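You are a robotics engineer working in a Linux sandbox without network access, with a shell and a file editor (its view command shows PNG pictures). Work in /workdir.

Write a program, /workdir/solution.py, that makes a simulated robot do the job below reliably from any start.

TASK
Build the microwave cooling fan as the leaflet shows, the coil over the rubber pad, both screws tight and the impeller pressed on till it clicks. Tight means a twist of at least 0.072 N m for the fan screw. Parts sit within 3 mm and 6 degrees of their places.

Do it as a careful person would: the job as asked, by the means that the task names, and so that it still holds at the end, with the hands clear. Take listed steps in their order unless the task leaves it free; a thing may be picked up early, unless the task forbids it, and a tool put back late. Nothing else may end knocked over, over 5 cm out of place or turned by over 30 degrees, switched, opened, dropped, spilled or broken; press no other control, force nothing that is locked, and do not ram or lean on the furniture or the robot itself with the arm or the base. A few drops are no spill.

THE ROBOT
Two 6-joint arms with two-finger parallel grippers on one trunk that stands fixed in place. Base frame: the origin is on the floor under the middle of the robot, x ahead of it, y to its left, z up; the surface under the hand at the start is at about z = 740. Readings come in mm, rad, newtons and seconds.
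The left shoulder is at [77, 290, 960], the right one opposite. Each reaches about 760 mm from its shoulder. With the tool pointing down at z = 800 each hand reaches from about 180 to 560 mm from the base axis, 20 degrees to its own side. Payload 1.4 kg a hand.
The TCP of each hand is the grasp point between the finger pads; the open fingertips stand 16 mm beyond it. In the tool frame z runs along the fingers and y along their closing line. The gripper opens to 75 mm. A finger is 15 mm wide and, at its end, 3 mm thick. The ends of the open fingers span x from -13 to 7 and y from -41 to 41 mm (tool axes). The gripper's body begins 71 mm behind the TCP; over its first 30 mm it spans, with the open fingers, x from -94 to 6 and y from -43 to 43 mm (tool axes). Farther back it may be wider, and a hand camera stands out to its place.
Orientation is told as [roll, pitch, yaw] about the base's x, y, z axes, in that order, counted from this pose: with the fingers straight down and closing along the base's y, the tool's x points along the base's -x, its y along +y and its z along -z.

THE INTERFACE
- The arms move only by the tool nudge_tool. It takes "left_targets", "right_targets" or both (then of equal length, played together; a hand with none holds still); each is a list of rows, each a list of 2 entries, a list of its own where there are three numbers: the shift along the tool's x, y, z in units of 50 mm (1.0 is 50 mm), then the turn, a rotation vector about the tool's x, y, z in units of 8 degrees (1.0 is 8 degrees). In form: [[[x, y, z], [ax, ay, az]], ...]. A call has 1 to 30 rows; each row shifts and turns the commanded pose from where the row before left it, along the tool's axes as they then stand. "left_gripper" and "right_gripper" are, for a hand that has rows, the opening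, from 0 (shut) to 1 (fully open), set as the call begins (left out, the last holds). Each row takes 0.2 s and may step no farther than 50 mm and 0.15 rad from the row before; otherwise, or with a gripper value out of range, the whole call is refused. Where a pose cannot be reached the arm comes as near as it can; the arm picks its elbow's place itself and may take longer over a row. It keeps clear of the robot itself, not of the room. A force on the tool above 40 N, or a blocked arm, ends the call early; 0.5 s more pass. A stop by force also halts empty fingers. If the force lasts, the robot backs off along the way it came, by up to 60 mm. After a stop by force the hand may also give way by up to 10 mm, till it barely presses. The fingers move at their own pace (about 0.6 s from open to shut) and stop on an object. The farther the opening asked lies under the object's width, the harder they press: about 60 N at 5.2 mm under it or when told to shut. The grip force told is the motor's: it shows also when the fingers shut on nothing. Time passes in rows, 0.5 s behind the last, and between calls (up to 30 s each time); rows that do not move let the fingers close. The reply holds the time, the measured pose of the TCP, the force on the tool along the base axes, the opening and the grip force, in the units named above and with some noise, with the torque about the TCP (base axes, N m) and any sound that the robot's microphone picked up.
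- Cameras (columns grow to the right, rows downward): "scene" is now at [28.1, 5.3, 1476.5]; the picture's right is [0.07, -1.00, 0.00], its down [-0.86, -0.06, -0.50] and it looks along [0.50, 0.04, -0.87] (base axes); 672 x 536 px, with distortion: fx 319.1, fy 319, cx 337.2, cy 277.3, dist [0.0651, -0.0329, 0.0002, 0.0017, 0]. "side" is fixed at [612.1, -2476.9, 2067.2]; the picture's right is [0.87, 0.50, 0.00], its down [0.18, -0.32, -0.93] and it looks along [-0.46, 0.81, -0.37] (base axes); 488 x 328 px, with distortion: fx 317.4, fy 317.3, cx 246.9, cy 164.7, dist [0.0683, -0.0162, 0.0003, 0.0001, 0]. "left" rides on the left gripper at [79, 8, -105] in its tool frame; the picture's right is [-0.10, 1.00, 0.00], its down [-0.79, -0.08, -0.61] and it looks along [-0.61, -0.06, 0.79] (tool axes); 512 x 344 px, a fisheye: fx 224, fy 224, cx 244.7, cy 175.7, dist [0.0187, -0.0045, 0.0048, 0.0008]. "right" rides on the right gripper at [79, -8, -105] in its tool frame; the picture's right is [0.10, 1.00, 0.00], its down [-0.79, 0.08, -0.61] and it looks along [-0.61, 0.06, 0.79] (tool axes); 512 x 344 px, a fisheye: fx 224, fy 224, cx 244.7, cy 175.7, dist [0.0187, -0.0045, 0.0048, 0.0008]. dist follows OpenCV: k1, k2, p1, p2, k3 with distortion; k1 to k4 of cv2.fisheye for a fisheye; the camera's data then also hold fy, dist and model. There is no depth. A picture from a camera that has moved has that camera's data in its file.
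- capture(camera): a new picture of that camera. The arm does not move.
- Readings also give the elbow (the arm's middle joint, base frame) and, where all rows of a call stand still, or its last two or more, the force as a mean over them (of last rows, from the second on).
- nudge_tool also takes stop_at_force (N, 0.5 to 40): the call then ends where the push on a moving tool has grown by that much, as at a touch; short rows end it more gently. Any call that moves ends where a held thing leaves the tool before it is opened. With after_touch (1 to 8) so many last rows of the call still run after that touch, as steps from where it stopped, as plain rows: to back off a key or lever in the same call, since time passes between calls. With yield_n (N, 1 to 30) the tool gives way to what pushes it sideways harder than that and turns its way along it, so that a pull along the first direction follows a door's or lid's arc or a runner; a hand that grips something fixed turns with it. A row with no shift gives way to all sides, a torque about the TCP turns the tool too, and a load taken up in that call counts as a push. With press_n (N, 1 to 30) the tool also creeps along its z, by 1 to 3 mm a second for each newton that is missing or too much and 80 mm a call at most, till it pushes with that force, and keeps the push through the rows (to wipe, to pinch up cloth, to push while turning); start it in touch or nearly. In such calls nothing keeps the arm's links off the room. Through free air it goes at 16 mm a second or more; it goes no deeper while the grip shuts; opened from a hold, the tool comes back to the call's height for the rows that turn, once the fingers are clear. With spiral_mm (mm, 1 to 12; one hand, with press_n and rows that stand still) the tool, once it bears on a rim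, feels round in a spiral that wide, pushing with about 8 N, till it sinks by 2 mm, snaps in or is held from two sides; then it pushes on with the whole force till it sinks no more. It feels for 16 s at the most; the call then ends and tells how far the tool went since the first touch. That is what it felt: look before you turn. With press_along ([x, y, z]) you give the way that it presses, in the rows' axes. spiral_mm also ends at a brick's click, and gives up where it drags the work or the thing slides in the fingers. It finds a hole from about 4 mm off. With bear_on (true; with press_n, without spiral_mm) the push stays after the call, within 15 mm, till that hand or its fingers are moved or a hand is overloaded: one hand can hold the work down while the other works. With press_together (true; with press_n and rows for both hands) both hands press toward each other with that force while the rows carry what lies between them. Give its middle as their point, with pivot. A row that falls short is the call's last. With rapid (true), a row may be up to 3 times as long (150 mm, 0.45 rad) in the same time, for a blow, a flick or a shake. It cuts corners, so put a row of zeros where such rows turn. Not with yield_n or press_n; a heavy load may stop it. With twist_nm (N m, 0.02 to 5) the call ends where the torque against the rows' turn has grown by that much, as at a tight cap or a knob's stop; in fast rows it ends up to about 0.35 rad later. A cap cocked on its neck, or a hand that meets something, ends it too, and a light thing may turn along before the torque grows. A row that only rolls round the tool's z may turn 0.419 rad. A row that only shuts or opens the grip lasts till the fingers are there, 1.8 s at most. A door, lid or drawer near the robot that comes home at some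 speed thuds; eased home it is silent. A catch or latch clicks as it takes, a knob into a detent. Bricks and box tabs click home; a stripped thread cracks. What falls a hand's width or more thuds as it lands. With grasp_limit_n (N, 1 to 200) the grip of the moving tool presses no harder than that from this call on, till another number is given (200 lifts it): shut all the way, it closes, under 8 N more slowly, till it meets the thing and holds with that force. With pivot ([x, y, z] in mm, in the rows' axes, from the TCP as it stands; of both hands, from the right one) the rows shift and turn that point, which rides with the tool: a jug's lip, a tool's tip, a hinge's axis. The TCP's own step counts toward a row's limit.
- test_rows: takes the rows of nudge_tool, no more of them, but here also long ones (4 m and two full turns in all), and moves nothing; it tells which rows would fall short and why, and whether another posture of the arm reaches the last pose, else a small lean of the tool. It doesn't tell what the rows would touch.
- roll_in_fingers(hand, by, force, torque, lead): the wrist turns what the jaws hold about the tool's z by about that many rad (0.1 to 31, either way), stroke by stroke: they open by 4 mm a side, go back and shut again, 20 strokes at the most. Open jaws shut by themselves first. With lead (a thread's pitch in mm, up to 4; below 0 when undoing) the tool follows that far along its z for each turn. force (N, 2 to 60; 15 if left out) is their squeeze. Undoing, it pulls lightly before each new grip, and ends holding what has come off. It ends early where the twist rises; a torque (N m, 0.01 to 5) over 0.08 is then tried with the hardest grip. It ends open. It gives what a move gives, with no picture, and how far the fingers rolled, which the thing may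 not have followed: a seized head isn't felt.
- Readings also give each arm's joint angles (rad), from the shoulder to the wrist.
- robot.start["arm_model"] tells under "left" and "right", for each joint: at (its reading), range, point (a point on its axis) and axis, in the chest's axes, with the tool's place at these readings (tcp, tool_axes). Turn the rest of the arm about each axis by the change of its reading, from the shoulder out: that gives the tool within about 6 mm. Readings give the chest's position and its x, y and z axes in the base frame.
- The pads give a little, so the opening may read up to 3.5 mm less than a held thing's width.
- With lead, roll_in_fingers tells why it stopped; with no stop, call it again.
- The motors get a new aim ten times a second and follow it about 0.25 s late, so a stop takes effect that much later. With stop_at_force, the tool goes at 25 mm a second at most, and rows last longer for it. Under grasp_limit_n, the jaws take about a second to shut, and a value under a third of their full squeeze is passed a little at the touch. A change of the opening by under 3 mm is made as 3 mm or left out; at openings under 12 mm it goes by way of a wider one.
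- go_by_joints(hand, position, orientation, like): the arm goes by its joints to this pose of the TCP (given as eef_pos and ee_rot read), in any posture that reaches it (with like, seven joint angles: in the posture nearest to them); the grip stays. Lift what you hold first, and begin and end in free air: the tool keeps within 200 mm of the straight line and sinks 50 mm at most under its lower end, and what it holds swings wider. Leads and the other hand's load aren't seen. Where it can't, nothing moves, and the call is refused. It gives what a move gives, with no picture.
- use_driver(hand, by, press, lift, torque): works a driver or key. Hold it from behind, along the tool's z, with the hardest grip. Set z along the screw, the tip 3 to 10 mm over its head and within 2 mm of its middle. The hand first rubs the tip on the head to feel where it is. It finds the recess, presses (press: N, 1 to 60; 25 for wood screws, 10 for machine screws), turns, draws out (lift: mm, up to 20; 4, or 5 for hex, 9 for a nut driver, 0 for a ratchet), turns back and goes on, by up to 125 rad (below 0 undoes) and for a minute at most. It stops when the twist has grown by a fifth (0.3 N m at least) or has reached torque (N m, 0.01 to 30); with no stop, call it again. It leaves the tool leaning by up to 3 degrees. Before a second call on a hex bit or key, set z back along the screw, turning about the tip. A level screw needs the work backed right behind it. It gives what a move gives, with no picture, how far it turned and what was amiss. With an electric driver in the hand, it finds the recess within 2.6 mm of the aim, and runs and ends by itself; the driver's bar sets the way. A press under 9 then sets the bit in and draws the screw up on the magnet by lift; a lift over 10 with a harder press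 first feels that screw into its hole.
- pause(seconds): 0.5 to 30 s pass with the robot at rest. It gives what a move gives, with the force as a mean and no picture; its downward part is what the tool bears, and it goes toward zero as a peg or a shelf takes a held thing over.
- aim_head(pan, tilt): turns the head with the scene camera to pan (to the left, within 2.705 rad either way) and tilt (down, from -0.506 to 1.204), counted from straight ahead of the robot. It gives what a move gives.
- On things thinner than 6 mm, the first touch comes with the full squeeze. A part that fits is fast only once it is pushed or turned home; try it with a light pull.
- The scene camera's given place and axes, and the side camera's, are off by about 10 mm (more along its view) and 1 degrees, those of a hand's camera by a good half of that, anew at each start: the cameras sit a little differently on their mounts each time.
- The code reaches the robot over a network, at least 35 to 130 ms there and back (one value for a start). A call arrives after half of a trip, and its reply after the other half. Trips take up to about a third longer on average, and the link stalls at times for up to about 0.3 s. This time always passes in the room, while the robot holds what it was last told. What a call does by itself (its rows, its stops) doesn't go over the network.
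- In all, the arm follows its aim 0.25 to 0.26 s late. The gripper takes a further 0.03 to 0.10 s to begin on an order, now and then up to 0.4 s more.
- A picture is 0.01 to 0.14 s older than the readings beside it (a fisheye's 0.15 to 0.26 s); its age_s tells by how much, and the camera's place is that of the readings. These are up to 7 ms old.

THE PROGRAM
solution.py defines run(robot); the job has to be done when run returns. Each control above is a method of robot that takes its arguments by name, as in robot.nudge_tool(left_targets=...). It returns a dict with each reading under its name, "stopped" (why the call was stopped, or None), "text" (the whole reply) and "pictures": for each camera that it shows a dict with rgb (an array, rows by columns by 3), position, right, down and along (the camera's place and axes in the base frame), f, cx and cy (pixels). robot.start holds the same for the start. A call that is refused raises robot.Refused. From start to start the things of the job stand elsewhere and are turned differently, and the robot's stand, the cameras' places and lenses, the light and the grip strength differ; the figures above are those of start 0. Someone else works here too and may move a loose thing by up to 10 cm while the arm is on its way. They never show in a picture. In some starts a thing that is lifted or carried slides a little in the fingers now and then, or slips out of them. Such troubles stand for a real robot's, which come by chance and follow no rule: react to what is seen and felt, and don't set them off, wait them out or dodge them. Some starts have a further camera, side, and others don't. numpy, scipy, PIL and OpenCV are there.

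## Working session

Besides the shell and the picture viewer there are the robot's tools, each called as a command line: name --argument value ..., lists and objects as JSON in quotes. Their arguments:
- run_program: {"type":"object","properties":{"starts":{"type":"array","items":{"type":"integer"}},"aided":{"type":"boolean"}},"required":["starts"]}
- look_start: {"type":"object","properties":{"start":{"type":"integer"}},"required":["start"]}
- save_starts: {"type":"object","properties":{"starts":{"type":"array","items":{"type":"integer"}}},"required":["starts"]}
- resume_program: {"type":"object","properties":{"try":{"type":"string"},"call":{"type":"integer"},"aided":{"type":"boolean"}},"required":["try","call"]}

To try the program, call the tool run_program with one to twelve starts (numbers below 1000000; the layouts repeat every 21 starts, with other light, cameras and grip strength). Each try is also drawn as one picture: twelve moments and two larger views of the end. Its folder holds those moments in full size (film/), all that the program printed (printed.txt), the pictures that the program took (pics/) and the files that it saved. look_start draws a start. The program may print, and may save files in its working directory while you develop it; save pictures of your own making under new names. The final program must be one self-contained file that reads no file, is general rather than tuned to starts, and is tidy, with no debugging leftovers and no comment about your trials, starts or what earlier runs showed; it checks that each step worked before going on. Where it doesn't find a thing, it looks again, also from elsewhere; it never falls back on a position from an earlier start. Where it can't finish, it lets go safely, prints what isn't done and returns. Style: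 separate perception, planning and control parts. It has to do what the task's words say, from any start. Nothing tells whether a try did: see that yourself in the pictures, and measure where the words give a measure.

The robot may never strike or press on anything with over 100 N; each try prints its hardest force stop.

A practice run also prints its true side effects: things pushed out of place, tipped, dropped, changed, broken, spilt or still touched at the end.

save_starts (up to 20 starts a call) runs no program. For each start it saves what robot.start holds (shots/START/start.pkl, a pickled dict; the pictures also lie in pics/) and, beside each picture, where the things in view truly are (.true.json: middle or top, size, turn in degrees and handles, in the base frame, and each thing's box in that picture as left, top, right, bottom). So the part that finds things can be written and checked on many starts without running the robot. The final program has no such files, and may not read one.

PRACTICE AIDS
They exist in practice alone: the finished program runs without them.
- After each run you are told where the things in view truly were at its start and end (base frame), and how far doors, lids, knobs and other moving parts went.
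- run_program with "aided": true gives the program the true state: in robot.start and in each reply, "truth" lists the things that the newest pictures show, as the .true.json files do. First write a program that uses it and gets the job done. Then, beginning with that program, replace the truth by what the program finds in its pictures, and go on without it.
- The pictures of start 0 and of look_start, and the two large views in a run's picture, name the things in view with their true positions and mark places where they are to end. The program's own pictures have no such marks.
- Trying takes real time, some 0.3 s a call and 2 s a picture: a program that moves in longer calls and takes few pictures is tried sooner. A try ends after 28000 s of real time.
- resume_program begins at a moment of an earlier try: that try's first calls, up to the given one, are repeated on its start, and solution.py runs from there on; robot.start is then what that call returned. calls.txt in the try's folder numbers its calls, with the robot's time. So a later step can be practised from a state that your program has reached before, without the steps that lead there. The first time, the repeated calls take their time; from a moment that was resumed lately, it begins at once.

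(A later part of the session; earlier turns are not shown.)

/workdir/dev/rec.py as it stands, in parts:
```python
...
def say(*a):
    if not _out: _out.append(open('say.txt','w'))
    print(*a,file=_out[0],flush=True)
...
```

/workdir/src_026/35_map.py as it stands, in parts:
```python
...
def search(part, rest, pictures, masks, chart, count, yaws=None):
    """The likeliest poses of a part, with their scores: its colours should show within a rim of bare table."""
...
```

```bash
cd /workdir; cat > dev/h1.py <<'E'
# screw picks: truth before closing, after closing, after lifting
import re,glob,pickle,numpy as np,sys
rows=[]
for d in sorted(glob.glob('/workdir/runs/02[5-9]*')+glob.glob('/workdir/runs/03*')):
    if len(sys.argv)>1 and not any(a in d for a in sys.argv[1:]): continue
    try: start,log=pickle.load(open(d+'/log.pkl','rb'))
    except Exception: continue
    plan=None; err=None
    for l in open(d+'/say.txt'):
        if ' PLAN ' in l: plan=l if 'PLAN screw' in l else None
        if not plan: continue
        if 'in hand error' in l: err=np.array(l.split('error')[1].strip(' []\n').split(),float)
        if 'contact above' in l: above=float(l.split()[-1])
        m=re.search(r'\[(\d+)\] closed (\S+)',l)
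        if m:
            n=int(m.group(1)); pos=np.array(re.search(r'\[ *([\d.]+ +[-\d.]+) +7[45]',plan).group(1).split(),float)
            def tr(i):
                while i>0 and not [t for t in log[i][2].get('truth') or [] if t['name']=='fan screw' and np.hypot(*(t['centre'][:2]-pos))<30]: i-=1
                T=[t for t in log[i][2].get('truth') or [] if t['name']=='fan screw']
                return min(T,key=lambda t:np.hypot(*(t['centre'][:2]-pos))) if T else None
            a,b,c=tr(n-2),tr(n-1),tr(min(n,len(log)-1))
            if not a: continue
            tilt=re.search(r'tilt (\S+)',plan).group(1)
            rows.append((abs(c['tilt']-79),'%s %3d %s tilt %s err %s ab %4.1f open %s | t %d>%d>%d dyaw %4d move %s z %d>%d'%(d[-12:].replace('start',''),n,'R' if 'relay' in plan else ' ',tilt,np.array2string(err,precision=1,suppress_small=True,sign='+',floatmode='fixed'),above,m.group(2),a['tilt'],b['tilt'],c['tilt'],(b['yaw']-a['yaw']+180)%360-180,(np.array(b['centre'])-a['centre'])[:2].astype(int),a['centre'][2]-740,b['centre'][2]-740)))
for _,r in sorted(rows,key=lambda r:(r[1][12]=='R',r[0])): print(r)
E
python dev/h1.py 026 027
```

```text
026_249 666   tilt 0.60 err [-0.7 +1.1 +0.0] ab  1.5 open 7.7 | t 80>79>79 dyaw   -2 move [1 0] z 3>4
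026_250 455   tilt 0.60 err [+0.3 +1.4 +0.5] ab  0.5 open 7.8 | t 80>78>79 dyaw    2 move [-3  0] z 3>4
026_252 550   tilt 0.60 err [-0.8 -0.8 +0.3] ab -1.2 open 7.6 | t 80>79>79 dyaw    2 move [1 0] z 3>4
027_294 475   tilt 0.60 err [+0.6 +0.8 +0.7] ab  2.3 open 7.7 | t 80>78>79 dyaw    9 move [ 1 -1] z 3>4
027_296 541   tilt 0.60 err [+0.2 +0.5 +0.1] ab  1.2 open 7.6 | t 80>79>79 dyaw    2 move [-2 -5] z 3>4
027_300 434   tilt 0.60 err [+0.1 -0.3 +0.1] ab -0.2 open 7.6 | t 80>79>79 dyaw   -8 move [-1  0] z 3>4
027_304 442   tilt 0.60 err [-0.7 +0.6 +0.1] ab  0.1 open 7.8 | t 80>79>79 dyaw   46 move [ 3 -2] z 3>4
027_308 437   tilt 0.60 err [+0.5 -0.3 +0.4] ab  1.5 open 7.6 | t 80>79>79 dyaw    2 move [-1 -3] z 3>4
027_308 461   tilt 0.60 err [-0.5 +0.9 +0.1] ab -1.3 open 7.6 | t 80>79>79 dyaw   -1 move [2 2] z 3>4
026_233 653   tilt 0.60 err [-0.3 -0.9 +0.1] ab -0.5 open 7.6 | t 79>80>80 dyaw   73 move [1 3] z 4>5
026_233 766   tilt 0.60 err [+0.9 +2.2 +1.0] ab  3.1 open 7.6 | t 80>80>80 dyaw   -6 move [ 0 -2] z 3>4
026_245 442   tilt 0.60 err [+0.3 -1.0 +0.3] ab  0.7 open 7.8 | t 80>80>80 dyaw    1 move [0 1] z 3>3
026_245 492   tilt 0.60 err [-0.6 -0.4 +0.8] ab  0.9 open 7.8 | t 80>81>80 dyaw   -4 move [-2  0] z 3>4
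026_249 760   tilt 0.60 err [-0.8 -1.0 -0.2] ab  0.1 open 7.8 | t 80>78>78 dyaw   14 move [ 2 -2] z 3>4
026_250 498   tilt 0.60 err [+0.7 +0.8 +0.5] ab -0.1 open 7.8 | t 80>80>80 dyaw   -1 move [0 0] z 3>3
026_255 371   tilt 0.60 err [-0.1 -0.5 +0.8] ab  1.5 open 7.5 | t 79>80>80 dyaw  -74 move [1 5] z 4>3
026_257 414   tilt 0.60 err [+0.2 -0.8 +0.2] ab -0.4 open 7.6 | t 80>80>80 dyaw  126 move [-3  0] z 3>5
026_257 444   tilt 0.60 err [-0.4 +0.4 +0.4] ab -0.7 open 7.9 | t 80>78>78 dyaw   11 move [ 3 -3] z 3>4
026_258 446   tilt 0.60 err [+0.5 +1.4 +0.5] ab  1.4 open 7.7 | t 80>80>80 dyaw   -7 move [3 2] z 3>4
026_258 612   tilt 0.60 err [+0.3 -1.0 +0.3] ab -0.1 open 7.7 | t 80>80>80 dyaw    1 move [0 0] z 3>3
026_258 681   tilt 0.60 err [-0.4 -1.6 +0.9] ab  1.7 open 7.7 | t 80>80>80 dyaw  -25 move [4 4] z 3>4
026_268 492   tilt 0.60 err [+0.3 +0.9 +0.5] ab -1.2 open 7.7 | t 80>80>80 dyaw    0 move [0 0] z 3>3
027_294 435   tilt 0.60 err [+0.1 -0.7 +0.1] ab  0.8 open 7.6 | t 80>80>80 dyaw  -26 move [-2  0] z 3>4
027_294 504   tilt 0.60 err [-0.5 -0.2 -0.2] ab  0.2 open 7.6 | t 80>80>80 dyaw   28 move [-2  0] z 3>4
027_296 458   tilt 0.60 err [+0.1 -0.8 +0.3] ab  0.8 open 7.8 | t 80>78>78 dyaw    0 move [1 1] z 3>4
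027_300 485   tilt 0.60 err [+0.3 -1.1 +0.4] ab  1.0 open 7.8 | t 80>80>80 dyaw   -1 move [-1  0] z 3>3
027_308 390   tilt 0.60 err [-0.6 -1.2 +0.6] ab -0.7 open 7.8 | t 80>78>78 dyaw    4 move [2 3] z 3>4
027_312 508   tilt 0.60 err [+0.7 -1.6 +0.6] ab  1.6 open 7.6 | t 80>80>80 dyaw    0 move [0 0] z 3>3
027_312 537   tilt 0.60 err [+0.1 -1.1 +0.3] ab  0.6 open 7.6 | t 80>78>78 dyaw    4 move [-2 -1] z 3>4
027_313 536   tilt 0.60 err [+0.4 +0.7 +0.5] ab  0.7 open 7.3 | t 80>80>80 dyaw   17 move [ 2 -4] z 3>3
027_314 495   tilt 0.60 err [-0.3 -1.8 +0.4] ab  1.3 open 7.7 | t 80>78>78 dyaw   -2 move [-4 -1] z 3>4
027_314 555   tilt 0.60 err [+0.4 -0.7 +0.8] ab  0.9 open 7.9 | t 80>80>80 dyaw   65 move [-3 -1] z 3>4
026_255 423   tilt 0.60 err [-0.1 -0.6 +0.4] ab  1.1 open 7.7 | t 80>81>81 dyaw  -23 move [ 4 -2] z 3>4
026_268 447   tilt 0.60 err [-0.3 -0.2 -0.1] ab  1.2 open 7.7 | t 80>81>81 dyaw   38 move [-4 -1] z 3>4
027_310 455   tilt 0.60 err [-0.1 +1.3 +0.2] ab  2.0 open 7.7 | t 80>77>77 dyaw    8 move [2 1] z 3>5
027_313 472   tilt 0.60 err [+0.7 +1.3 +1.7] ab  0.3 open 7.7 | t 80>77>77 dyaw  114 move [-3 -3] z 3>5
027_313 444   tilt 0.60 err [+0.6 -0.4 +0.4] ab  0.3 open 7.7 | t 80>76>76 dyaw   18 move [-2 -1] z 3>5
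026_242 460   tilt 0.60 err [+0.1 +2.0 +0.5] ab  1.7 open 7.6 | t 80>75>75 dyaw  -27 move [-4  2] z 3>4
026_251 461   tilt 0.60 err [-0.7 -2.2 +0.1] ab  0.7 open 7.7 | t 80>75>75 dyaw   -1 move [3 4] z 3>4
027_312 389   tilt 0.60 err [-0.1 +0.5 +1.0] ab  1.1 open 7.8 | t 80>75>75 dyaw   42 move [ 2 -3] z 3>4
027_312 588   tilt 0.60 err [-0.6 -1.2 +0.4] ab  0.1 open 7.8 | t 80>75>75 dyaw   62 move [ 3 -2] z 3>4
026_257 480   tilt 0.60 err [+0.9 +2.7 +1.1] ab  3.2 open 7.6 | t 80>82>84 dyaw  127 move [-8 -8] z 3>8
027_297 355   tilt 0.60 err [-0.1 -1.6 +0.2] ab  1.8 open 7.6 | t 80>74>74 dyaw    2 move [3 0] z 3>4
027_300 386   tilt 0.60 err [+0.4 +1.6 +0.8] ab  1.3 open 7.8 | t 80>74>74 dyaw  -29 move [4 2] z 3>5
027_310 497   tilt 0.60 err [-0.5 +0.6 -0.1] ab  1.3 open 7.7 | t 80>74>74 dyaw   11 move [-4  0] z 3>4
027_312 466   tilt 0.60 err [-0.2 -0.4 +0.9] ab  0.1 open 7.6 | t 80>74>74 dyaw   12 move [ 1 -1] z 3>4
026_251 412   tilt 0.60 err [-0.0 -1.2 +0.6] ab  0.9 open 7.7 | t 80>73>73 dyaw   -9 move [2 4] z 3>5
026_249 696   tilt 0.60 err [+0.1 +0.1 +0.3] ab -0.9 open 7.8 | t 80>89>89 dyaw  -21 move [-1 -1] z 3>7
026_242 401   tilt 0.60 err [-0.1 -1.1 +0.0] ab  1.3 open 7.6 | t 80>92>92 dyaw    3 move [ 1 -1] z 3>7
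026_258 507   tilt 0.60 err [-0.2 -2.0 +0.2] ab  1.9 open 7.9 | t 80>92>92 dyaw  115 move [6 5] z 3>11
026_252 501   tilt 0.60 err [+0.6 -2.2 +0.6] ab  2.7 open 7.6 | t 80>98>98 dyaw   19 move [-2  0] z 3>8
027_313 363   tilt 0.60 err [+1.3 +0.7 +1.0] ab  3.3 open 7.7 | t 80>100>100 dyaw  -93 move [-2 -3] z 3>7
026_233 750 R tilt 0.60 err [-0.9 -0.3 +1.5] ab -0.4 open 2.4 | t 79>79>79 dyaw    0 move [0 0] z 4>4
026_245 475 R tilt 0.60 err [-2.0 -0.5 +1.5] ab -0.4 open 2.6 | t 79>80>79 dyaw  -40 move [3 0] z 4>3
026_257 399 R tilt 0.00 err [+0.6 -0.3 +0.0] ab  0.7 open 7.6 | t 79>80>79 dyaw  -34 move [0 0] z 4>4
026_258 490 R tilt 0.10 err [-0.9 -0.2 +0.1] ab -0.4 open 7.7 | t 80>79>79 dyaw    4 move [0 0] z 3>4
027_296 519 R tilt 0.60 err [-2.2 +0.1 +1.9] ab -0.1 open 2.4 | t 79>79>79 dyaw    0 move [0 0] z 4>4
027_314 478 R tilt 0.00 err [+1.6 +0.3 +0.4] ab  0.0 open 7.9 | t 80>79>79 dyaw   -3 move [0 5] z 3>4
026_242 444 R tilt 0.20 err [+0.2 -1.0 +0.1] ab -0.4 open 7.6 | t 80>80>80 dyaw    0 move [0 0] z 3>3
026_251 444 R tilt 0.20 err [-0.0 +0.5 +0.1] ab  0.1 open 7.7 | t 79>78>78 dyaw  -65 move [0 1] z 4>5
026_252 465 R tilt 0.20 err [-1.7 -0.5 +0.3] ab -1.2 open 0.0 | t 79>80>80 dyaw  -71 move [ 2 -9] z 4>3
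026_255 404 R tilt 0.50 err [-1.6 +0.5 +1.1] ab -0.4 open 7.8 | t 79>81>80 dyaw  -13 move [0 0] z 4>4
026_258 596 R tilt 0.00 err [-1.0 +1.1 +0.1] ab -1.6 open 7.7 | t 80>80>80 dyaw    9 move [0 1] z 3>4
026_268 428 R tilt 0.00 err [-0.2 +0.3 +0.0] ab -0.2 open 7.7 | t 80>78>78 dyaw    6 move [-2 -2] z 3>4
026_268 474 R tilt 0.20 err [-0.8 +1.2 +0.2] ab -0.1 open 7.2 | t 80>78>78 dyaw  -11 move [0 0] z 3>4
027_296 441 R tilt 0.20 err [+0.1 +0.1 +0.3] ab -1.6 open 7.6 | t 79>78>78 dyaw   73 move [1 2] z 4>6
027_297 339 R tilt 0.20 err [+1.3 +0.5 -0.2] ab  0.3 open 7.6 | t 79>80>80 dyaw  -72 move [-2 -1] z 4>5
027_300 469 R tilt 0.00 err [-0.2 -0.8 -0.0] ab -0.3 open 7.8 | t 80>80>80 dyaw  -16 move [ 0 -1] z 3>3
027_304 425 R tilt 0.00 err [-0.1 +0.8 +0.0] ab  0.1 open 7.4 | t 80>80>80 dyaw  -46 move [-2  1] z 3>3
027_308 372 R tilt 0.30 err [+1.3 +0.4 +1.2] ab  0.8 open 7.8 | t 79>78>78 dyaw  -69 move [ 2 -4] z 4>4
027_312 571 R tilt 0.40 err [-2.6 -1.0 +1.5] ab -1.3 open 2.5 | t 79>80>80 dyaw  -45 move [-4  5] z 4>3
027_314 538 R tilt 0.00 err [+2.0 +0.4 +0.1] ab  0.6 open 7.5 | t 80>78>78 dyaw    4 move [-1 -1] z 3>4
026_250 439 R tilt 0.00 err [+0.9 -0.7 +0.2] ab  0.6 open 7.8 | t 80>77>77 dyaw    1 move [-3  1] z 3>4
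026_250 482 R tilt 0.50 err [-0.4 +0.8 +0.3] ab -1.1 open 2.4 | t 79>81>81 dyaw  -21 move [ 2 -4] z 4>4
027_310 481 R tilt 0.10 err [-1.1 +1.5 +0.1] ab -0.3 open 7.7 | t 80>77>77 dyaw    7 move [-2 -1] z 3>4
027_312 370 R tilt 0.00 err [-0.2 +0.1 +0.0] ab -0.6 open 7.6 | t 79>81>81 dyaw  -67 move [-1  0] z 4>5
026_258 662 R tilt 0.00 err [-0.0 -1.6 +0.0] ab -0.9 open 7.6 | t 80>76>76 dyaw  -11 move [-3  0] z 3>5
027_312 492 R tilt 0.10 err [-0.4 -2.0 +0.2] ab -0.7 open 7.6 | t 80>75>75 dyaw   11 move [ 2 -1] z 3>4
027_313 519 R tilt 0.00 err [+0.8 +0.1 +0.1] ab  0.5 open 7.7 | t 80>83>83 dyaw   25 move [0 1] z 3>4
026_242 383 R tilt 0.00 err [-0.3 +0.6 +0.2] ab -0.2 open 8.0 | t 79>84>84 dyaw   90 move [ 1 -4] z 4>8
026_245 425 R tilt 0.10 err [-0.9 +1.5 +0.5] ab -0.3 open 7.8 | t 79>83>84 dyaw  -71 move [ 4 -3] z 4>5
026_251 395 R tilt 0.00 err [-1.6 -0.2 +0.5] ab -1.8 open 7.7 | t 80>74>73 dyaw   12 move [ 0 -4] z 3>5
027_314 519 R tilt 0.10 err [-0.9 +0.6 +0.1] ab -0.6 open 16.6 | t 79>86>86 dyaw  -41 move [0 1] z 4>5
027_294 417 R tilt 0.20 err [-1.9 -0.1 +0.4] ab -1.5 open 7.8 | t 79>88>88 dyaw  131 move [5 6] z 4>4
026_242 424 R tilt 0.20 err [-0.5 -0.1 +0.1] ab -0.6 open 2.6 | t 79>91>91 dyaw  138 move [-2  1] z 4>5
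026_252 483 R tilt 0.40 err [+1.8 -0.3 -0.7] ab -0.6 open 7.6 | t 80>92>92 dyaw    7 move [0 1] z 3>6
026_249 650 R tilt 0.20 err [-0.3 -0.1 +0.3] ab  0.2 open 7.8 | t 80>94>94 dyaw  -68 move [-1  0] z 3>8
027_313 348 R tilt 0.00 err [+0.6 -0.2 +0.1] ab -0.7 open 8.1 | t 79>94>94 dyaw -152 move [ 1 -7] z 4>7
026_249 743 R tilt 0.50 err [-0.5 -1.1 +0.3] ab  0.2 open 2.6 | t 79>95>95 dyaw  125 move [1 2] z 4>5
027_294 460 R tilt 0.70 err [-2.7 +0.1 +2.4] ab -1.7 open 2.4 | t 80>100>98 dyaw   82 move [1 3] z 3>6
027_300 417 R tilt 0.20 err [+1.3 -0.7 -0.2] ab  0.5 open 7.8 | t 80>99>99 dyaw  -72 move [-1  2] z 3>7
026_250 396 R tilt 0.20 err [-0.6 -1.1 +0.6] ab  0.3 open 7.8 | t 79>100>100 dyaw  104 move [ 4 -4] z 4>14
027_308 421 R tilt 0.60 err [+1.0 +0.7 -0.7] ab  0.5 open 2.7 | t 79>101>100 dyaw  -61 move [5 1] z 4>8
027_313 500 R tilt 0.60 err [-0.1 -0.1 +0.1] ab -0.0 open 17.0 | t 79>115>115 dyaw  138 move [1 2] z 4>9
027_297 379 R tilt 0.50 err [-1.2 +0.2 +1.1] ab -0.3 open 8.0 | t 79>157>157 dyaw  119 move [-6 -8] z 4>15
027_304 463 R tilt 0.30 err [-1.7 -0.6 +0.7] ab  0.0 open 7.8 | t 79>165>165 dyaw  -48 move [-1 -5] z 4>12
027_304 509 R tilt 0.30 err [-0.1 +1.8 +0.0] ab -0.4 open 7.4 | t 180>178>179 dyaw    1 move [-2 -1] z 9>9
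027_304 529 R tilt 0.40 err [+0.9 -0.1 +0.4] ab  0.7 open 7.8 | t 177>180>180 dyaw    1 move [-2  0] z 9>9
```

```bash
cd /workdir && wc -l src/*.py && cat src/85_screw.py src/90_job.py
```

```text
   161 src/00_head.py
   103 src/10_kin.py
   131 src/20_shapes.py
    69 src/22_hand.py
   222 src/24_parts.py
   259 src/30_picture.py
   141 src/35_map.py
   114 src/40_calib.py
   305 src/45_bench.py
   386 src/50_plan.py
    69 src/55_swing.py
   335 src/60_arm.py
   131 src/70_scout.py
   253 src/80_handle.py
   160 src/85_screw.py
   145 src/90_job.py
  2984 total


class Screwing:
    """Turns a standing screw down with the fingers, till the wrist feels that it is tight."""

    WIDE = 22.0
    MOST_TURN = 75.0
    # Twists (N m): the first sign of the seat, what is aimed at to be safely over the leaflet's 0.072,
    # and what a tight screw must bear at once under a fresh grip.
    SEATING = 0.04
    TIGHT = 0.12
    FIRM = 0.085

    def __init__(self, crew, slot):
        self.crew, self.bench, self.slot, self.screw = crew, crew.bench, slot, crew.bench.built[slot]
        self.swing = plan_screwing(crew.arms, crew.bench, slot)
        if self.swing is None:
            raise Failed("no hand can turn the screw where it stands")
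        self.arm, self.stance = self.swing.arm, self.swing.joints
        self.foot = apply(self.bench.base.frame, np.r_[slot.frame[:2, 3], BRIDGE_TOP])
        self.touching = -np.inf
        self.idle_moments = []
        say(now(), 'SWING', self.arm.side, self.swing.rolls[[0,-1]], np.array(self.swing.info)) #DBG

    @property
    def path(self):
        return wrist_path(self.arm, self.stance, self.foot, self.swing.rolls)

    @property
    def twist(self):
        """The twist on the fingers, beyond what the wrist's friction shows in free strokes."""
        return self.arm.moment - np.mean(self.idle_moments)

    @property
    def clearance(self):
        """How high the fingertips are over the bridge."""
        return self.arm.lowest - self.foot[2]

    @property
    def standing(self):
        """How high the head is off its seat at the least, by the count of the strokes so far."""
        return self.screw.frame[2, 3] - SCREW_HOME

    @property
    def turn_left(self):
        return self.standing / THREAD_PITCH * 2 * np.pi

    def look(self, last=None):
        """Finds the screw's axis. Returns the base's pose."""
        base = self.bench.sight_base(self.arm.photograph(), last=last)
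        if base is None:
            raise Gone(self.bench.base)
        self.foot = apply(base, np.r_[self.slot.frame[:2, 3], BRIDGE_TOP])
        return base

    def come_round(self):
        """Brings the open fingers down round the head."""
        arm, tool = self.arm, self.arm.calibration.tool(self.swing.joints)
        self.crew.approach(arm, raised(arm.calibration, tool, 36), self.WIDE)
        base = self.look()
        tool = moved(tool, self.foot - apply(tool, SCREW_PAD))
        tool = moved(tool, (self.foot[2] + 4.5 - Hand.lowest(tool, SCREW_OPENING)) * UP)
        arm.land(raised(arm.calibration, tool, 12), tool, speed=60)
        self.stance = arm.joints
        self.look(base)

    def feel_wrist(self):
        """Feels what it takes to turn the wrist with the fingers open."""
        self.wind_back()
        for stretch in np.array_split(self.path[1:], 3):
            self.arm.sweep(stretch)
            self.idle_moments.append(self.arm.moment)
        say('    idle', self.idle_moments) #DBG

    def wind_back(self, hasty=False):
        """Opens the fingers and brings them to the start of a stroke, round the head."""
        arm, path = self.arm, self.path
        arm.sweep(path[:max(np.searchsorted(path[:, 5], arm.joints[5] - 0.04), 1)][::-1], SCREW_OPENING, hasty=hasty)
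        if not arm.in_step:
            raise Failed(f"the {arm.side} arm is at the end of its reach")
        self.stance = arm.joints
        arm.trim(arm.calibration.tool(self.path[0]), SCREW_PAD, 1.8, span=3.0, tries=2, level=True)
        self.back = np.r_[(apply(arm.tool, SCREW_PAD) - self.foot)[:2], self.clearance, (arm.anchor-arm.joints[:3])*1e3] #DBG

    def come_down(self, height=0.0):
        """Lowers the open fingers to this height over the bridge, or till they touch it."""
        arm = self.arm
        for _ in range(3):
            above = self.clearance
            if above < (height + 1.5 if height else self.touching + 0.9 + 0.6 * max(self.standing, 0)):
                return
            arm.dip(SCREW_PAD, apply(arm.tool, SCREW_PAD)[2] - above + height, 0.0 if height else 8.0, SCREW_OPENING - 3.1)
            arm.ease()
            self.stance = arm.joints
            if not height and not 1.5 < self.clearance < above - 0.5:
                self.touching = self.clearance
            say('      down', now(), '%.1f -> %.1f'%(above, self.clearance)) #DBG

    def turn(self, path, opening=None, press=0.0, hasty=False):
        """Turns the head between the shut fingers, and counts how far the screw has come down."""
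        arm, before = self.arm, self.arm.tool
        arm.sweep(path, opening, press, hasty)
        if arm.opening < 5.5:
            raise Slipped("the fingers have missed the screw's head")
        turned = rotation_vector(arm.tool[:3, :3] @ before[:3, :3].T)[2]
        self.screw.frame = moved(self.screw.frame, turned / (2 * np.pi) * THREAD_PITCH * UP)

    def run_down(self, starting):
        """A quick stroke, pressing while the thread is to take. Returns whether the screw ran freely."""
        arm = self.arm
        self.wind_back(hasty=not starting)
        self.come_down(4.0 * starting)
        self.turn(self.path[1:], 0, 6.0 * starting, hasty=not starting)
        say('   ', now(), 't%.0f'%arm.reply['t'], 'back', self.back.round(1), 'end', (apply(arm.tool, SCREW_PAD) - self.foot)[:2].round(1), 'held %.1f'%arm.opening, 'low %.1f'%self.clearance, 'twist %.3f'%self.twist, 'left %.1f'%self.turn_left, screws(arm.robot)) #DBG
        closing = unit(arm.tool[:3, 1] * (1, 1, 0))
        self.foot = self.foot + 0.3 * closing * ((apply(arm.tool, SCREW_PAD) - self.foot) @ closing)
        if self.twist < self.SEATING:
            self.idle_moments.append(arm.moment)
        return self.twist < self.TIGHT

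    def tighten(self, enough):
        """A stroke in short steps, till the twist is enough. Returns how far it went then, or None if it stayed less."""
        arm, twists = self.arm, []
        self.wind_back()
        self.come_down()
        arm.grip(0)
        stance, axis, roll = arm.joints, apply(arm.tool, SCREW_PAD), arm.joints[5] + 0.07
        while roll < self.swing.rolls[-1] + 0.05:
            self.turn(wrist_path(arm, stance, axis, [roll]))
            twists.append(self.twist)
            say('     tighten', now(), self.back.round(1) if len(twists)==1 else '', 'roll %.2f twist %.3f held %.1f low %.1f left %.1f'%(arm.joints[5]-stance[5], self.twist, arm.opening, self.clearance, self.turn_left), screws(arm.robot)) #DBG
            if sum(twists[-2:]) > 2 * enough or sum(twists[-5:]) > 4.2 * enough:
                return roll - stance[5]
            roll += 0.25 if twists[-1] < self.SEATING else 0.12 if twists[-1] < 0.7 * enough else 0.04
        return None

    def turn_home(self):
        """Quick strokes while the head is surely off its seat, then careful ones till a fresh grip finds it tight."""
        stroke, free, resisted = np.ptp(self.swing.rolls), True, False
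        for _ in range(int(self.MOST_TURN / stroke)):
            if free and self.turn_left > stroke:
                free = self.run_down(starting=self.turn_left > 30.0)
                continue
            went = self.tighten(self.FIRM if resisted else self.TIGHT)
            if resisted and went is not None and went < 0.45:
                return
            resisted = went is not None
            free = not resisted
        raise Failed("the screw does not get tight")

    def run(self):
        self.come_round()
        try:
            with self.arm.anchored():
                self.feel_wrist()
                self.turn_home()
        finally:
            self.arm.release(self.WIDE - 4)
            self.arm.rise(42)
            self.crew.confirm_built(self.slot)


# ======================================================================
# The job
# ======================================================================

ATTEMPTS = 8


def survey(crew):
    crew.wake()
    crew.glance()
    crew.tour()


def gather(crew):
    for _ in range(6):
        transfer = plan_gathering(crew.arms, crew.bench)
        if transfer is None:
            return
        say(now(), 'PLAN drag', transfer.grasp.thing.part.name, transfer.grasp.arm.side, 'cost %.1f'%transfer.cost, transfer.grasp.thing.middle, 'tilt %.2f'%(np.pi-lean(transfer.grasp.tool))) #DBG
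        if hover(crew, transfer.grasp):
            drag(transfer.grasp, transfer.goal)


def fetch(crew, slot):
    """Gets a part for this slot into a hand. Returns the arm and the pose in which the part is to end."""
    bench, detours, surprises = crew.bench, 0, []
    for _ in range(8):
        if not any(thing.part is slot.part for thing in bench.loose):
            crew.seek(slot.part)
        transfer = plan_fetch(crew.arms, bench, slot, detours)
        if transfer is None:
            raise Failed(f"no {slot.part.name} lies within reach")
        grasp = transfer.grasp
        say(now(), 'PLAN', slot.part.name, grasp.arm.side, 'relay '+grasp.thing.part.name if transfer.relay else '', 'cost %.1f'%transfer.cost, grasp.thing.middle, 'tilt %.2f %.2f'%(np.pi-lean(grasp.tool), np.pi-lean(transfer.goal@inverse(grasp.held))), 'J6 %.1f %.1f'%tuple(grasp.arm.calibration.joints(np.array([grasp.tool,transfer.goal@inverse(grasp.held)]))[0][:,5]), 'bend %.2f %.2f'%(grasp.bend,grasp.arm.kinematics.bend(grasp.arm.calibration.joints(transfer.goal@inverse(grasp.held))[0])), 'grip', grasp.grip and grasp.grip.width) #DBG
        if not hover(crew, grasp):
            surprises.append(grasp.thing)
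            if surprises.count(grasp.thing) > 2:
                raise Gone(grasp.thing)
            continue
        if grasp.grip is None:
            drag(grasp, transfer.goal)
            continue
        pick(bench, grasp, 3.2 if transfer.relay else 2.0)
        if not transfer.relay:
            return grasp.arm, (plan_fitting([present_grasp(grasp.arm)], slot, bench, bench.relief()) or transfer).goal
        set_down(crew, grasp.arm, transfer.goal)
        detours += grasp.thing.part is slot.part
    raise Failed(f"the {slot.part.name} could not be taken up")


def fill(crew, slot):
    if slot not in crew.bench.built:
        arm, goal = fetch(crew, slot)
        Fitting(crew, arm, slot, goal).run()


def tighten(crew, slot):
    fill(crew, slot)
    Screwing(crew, slot).run()


def list_steps():
    """The leaflet's steps with their wording. The screws are tightened once both stand in their holes."""
    steps = [(f"fit the {slot.part.name}", fill, slot) for slot in LEAFLET]
    screws = [slot for slot in LEAFLET if slot.part is SCREW]
    after = LEAFLET.index(screws[-1]) + 1
    return steps[:after] + [("tighten a screw", tighten, slot) for slot in screws] + steps[after:]


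def get_clear(crew):
    """Lifts the working hand, with its load, off whatever it is at."""
    arm = crew.working
    if arm.load:
        arm.ease()
    else:
        arm.release(arm.opening + RELEASE_ROOM)
    points = Hand.finger_points(round(arm.opening)) if arm.load is None else arm.load.points
    points = apply(arm.tool, points)
    below = max(crew.bench.relief().widened(12.0)[BENCH.cells(points)].max(), TABLE_Z)
    arm.rise(np.clip(below + 20 - points[:, 2].min(), 15, 130), speed=60)


def recover(crew, trouble):
    """After a mishap: gets the hand clear and empty, and finds again what is no longer where it was."""
    arm, bench, lost = crew.working, crew.bench, None
    if arm:
        if arm.load and (isinstance(trouble, Slipped) or arm.opening < arm.load.least_opening):
            lost = arm.load.at(arm.tool)
            arm.release(lost.part.grips[0].width + RELEASE_ROOM)
        arm.mishaps.append(arm.joints)
        get_clear(crew)
    if isinstance(trouble, Gone) and trouble.thing is bench.base:
        crew.seek_base()
    elif isinstance(trouble, Gone):
        lost = trouble.thing
        bench.remove(lost)
    for arm in crew.arms:
        if arm.load:
            set_down(crew, arm, plan_parking(arm, bench))
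    if lost:
        crew.seek(lost.part, lost.middle)


def persist(crew, step, *arguments):
    """Does a step, starting it anew after each mishap."""
    trouble = None
    for _ in range(ATTEMPTS):
        try:
            if trouble:
                recover(crew, trouble)
            return step(crew, *arguments)
        except Failed as failure:
            print(f"Trouble: {failure}.")
            say(now(), 'TROUBLE', failure); report(crew.arms[0].robot) #DBG
            trouble = failure
    raise trouble


def stand_down(crew):
    """Puts down whatever is still held, and brings the hands to the robot's sides."""
    try:
        if crew.working:
            get_clear(crew)
        for arm in crew.arms:
            if arm.load:
                set_down(crew, arm, plan_parking(arm, crew.bench))
        crew.withdraw()
    except Failed as failure:
        print(f"The hands could not be withdrawn: {failure}.")


def run(robot):
    crew, steps = Crew(robot), list_steps()
    try:
        survey(crew)
        persist(crew, gather)
        while steps:
            persist(crew, *steps[0][1:])
            steps.pop(0)
        print("The fan is built.")
    except Failed as failure:
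        print(f"Given up, as {failure}. Not done: {'; '.join(wording for wording, *_ in steps)}.")
    stand_down(crew)
```

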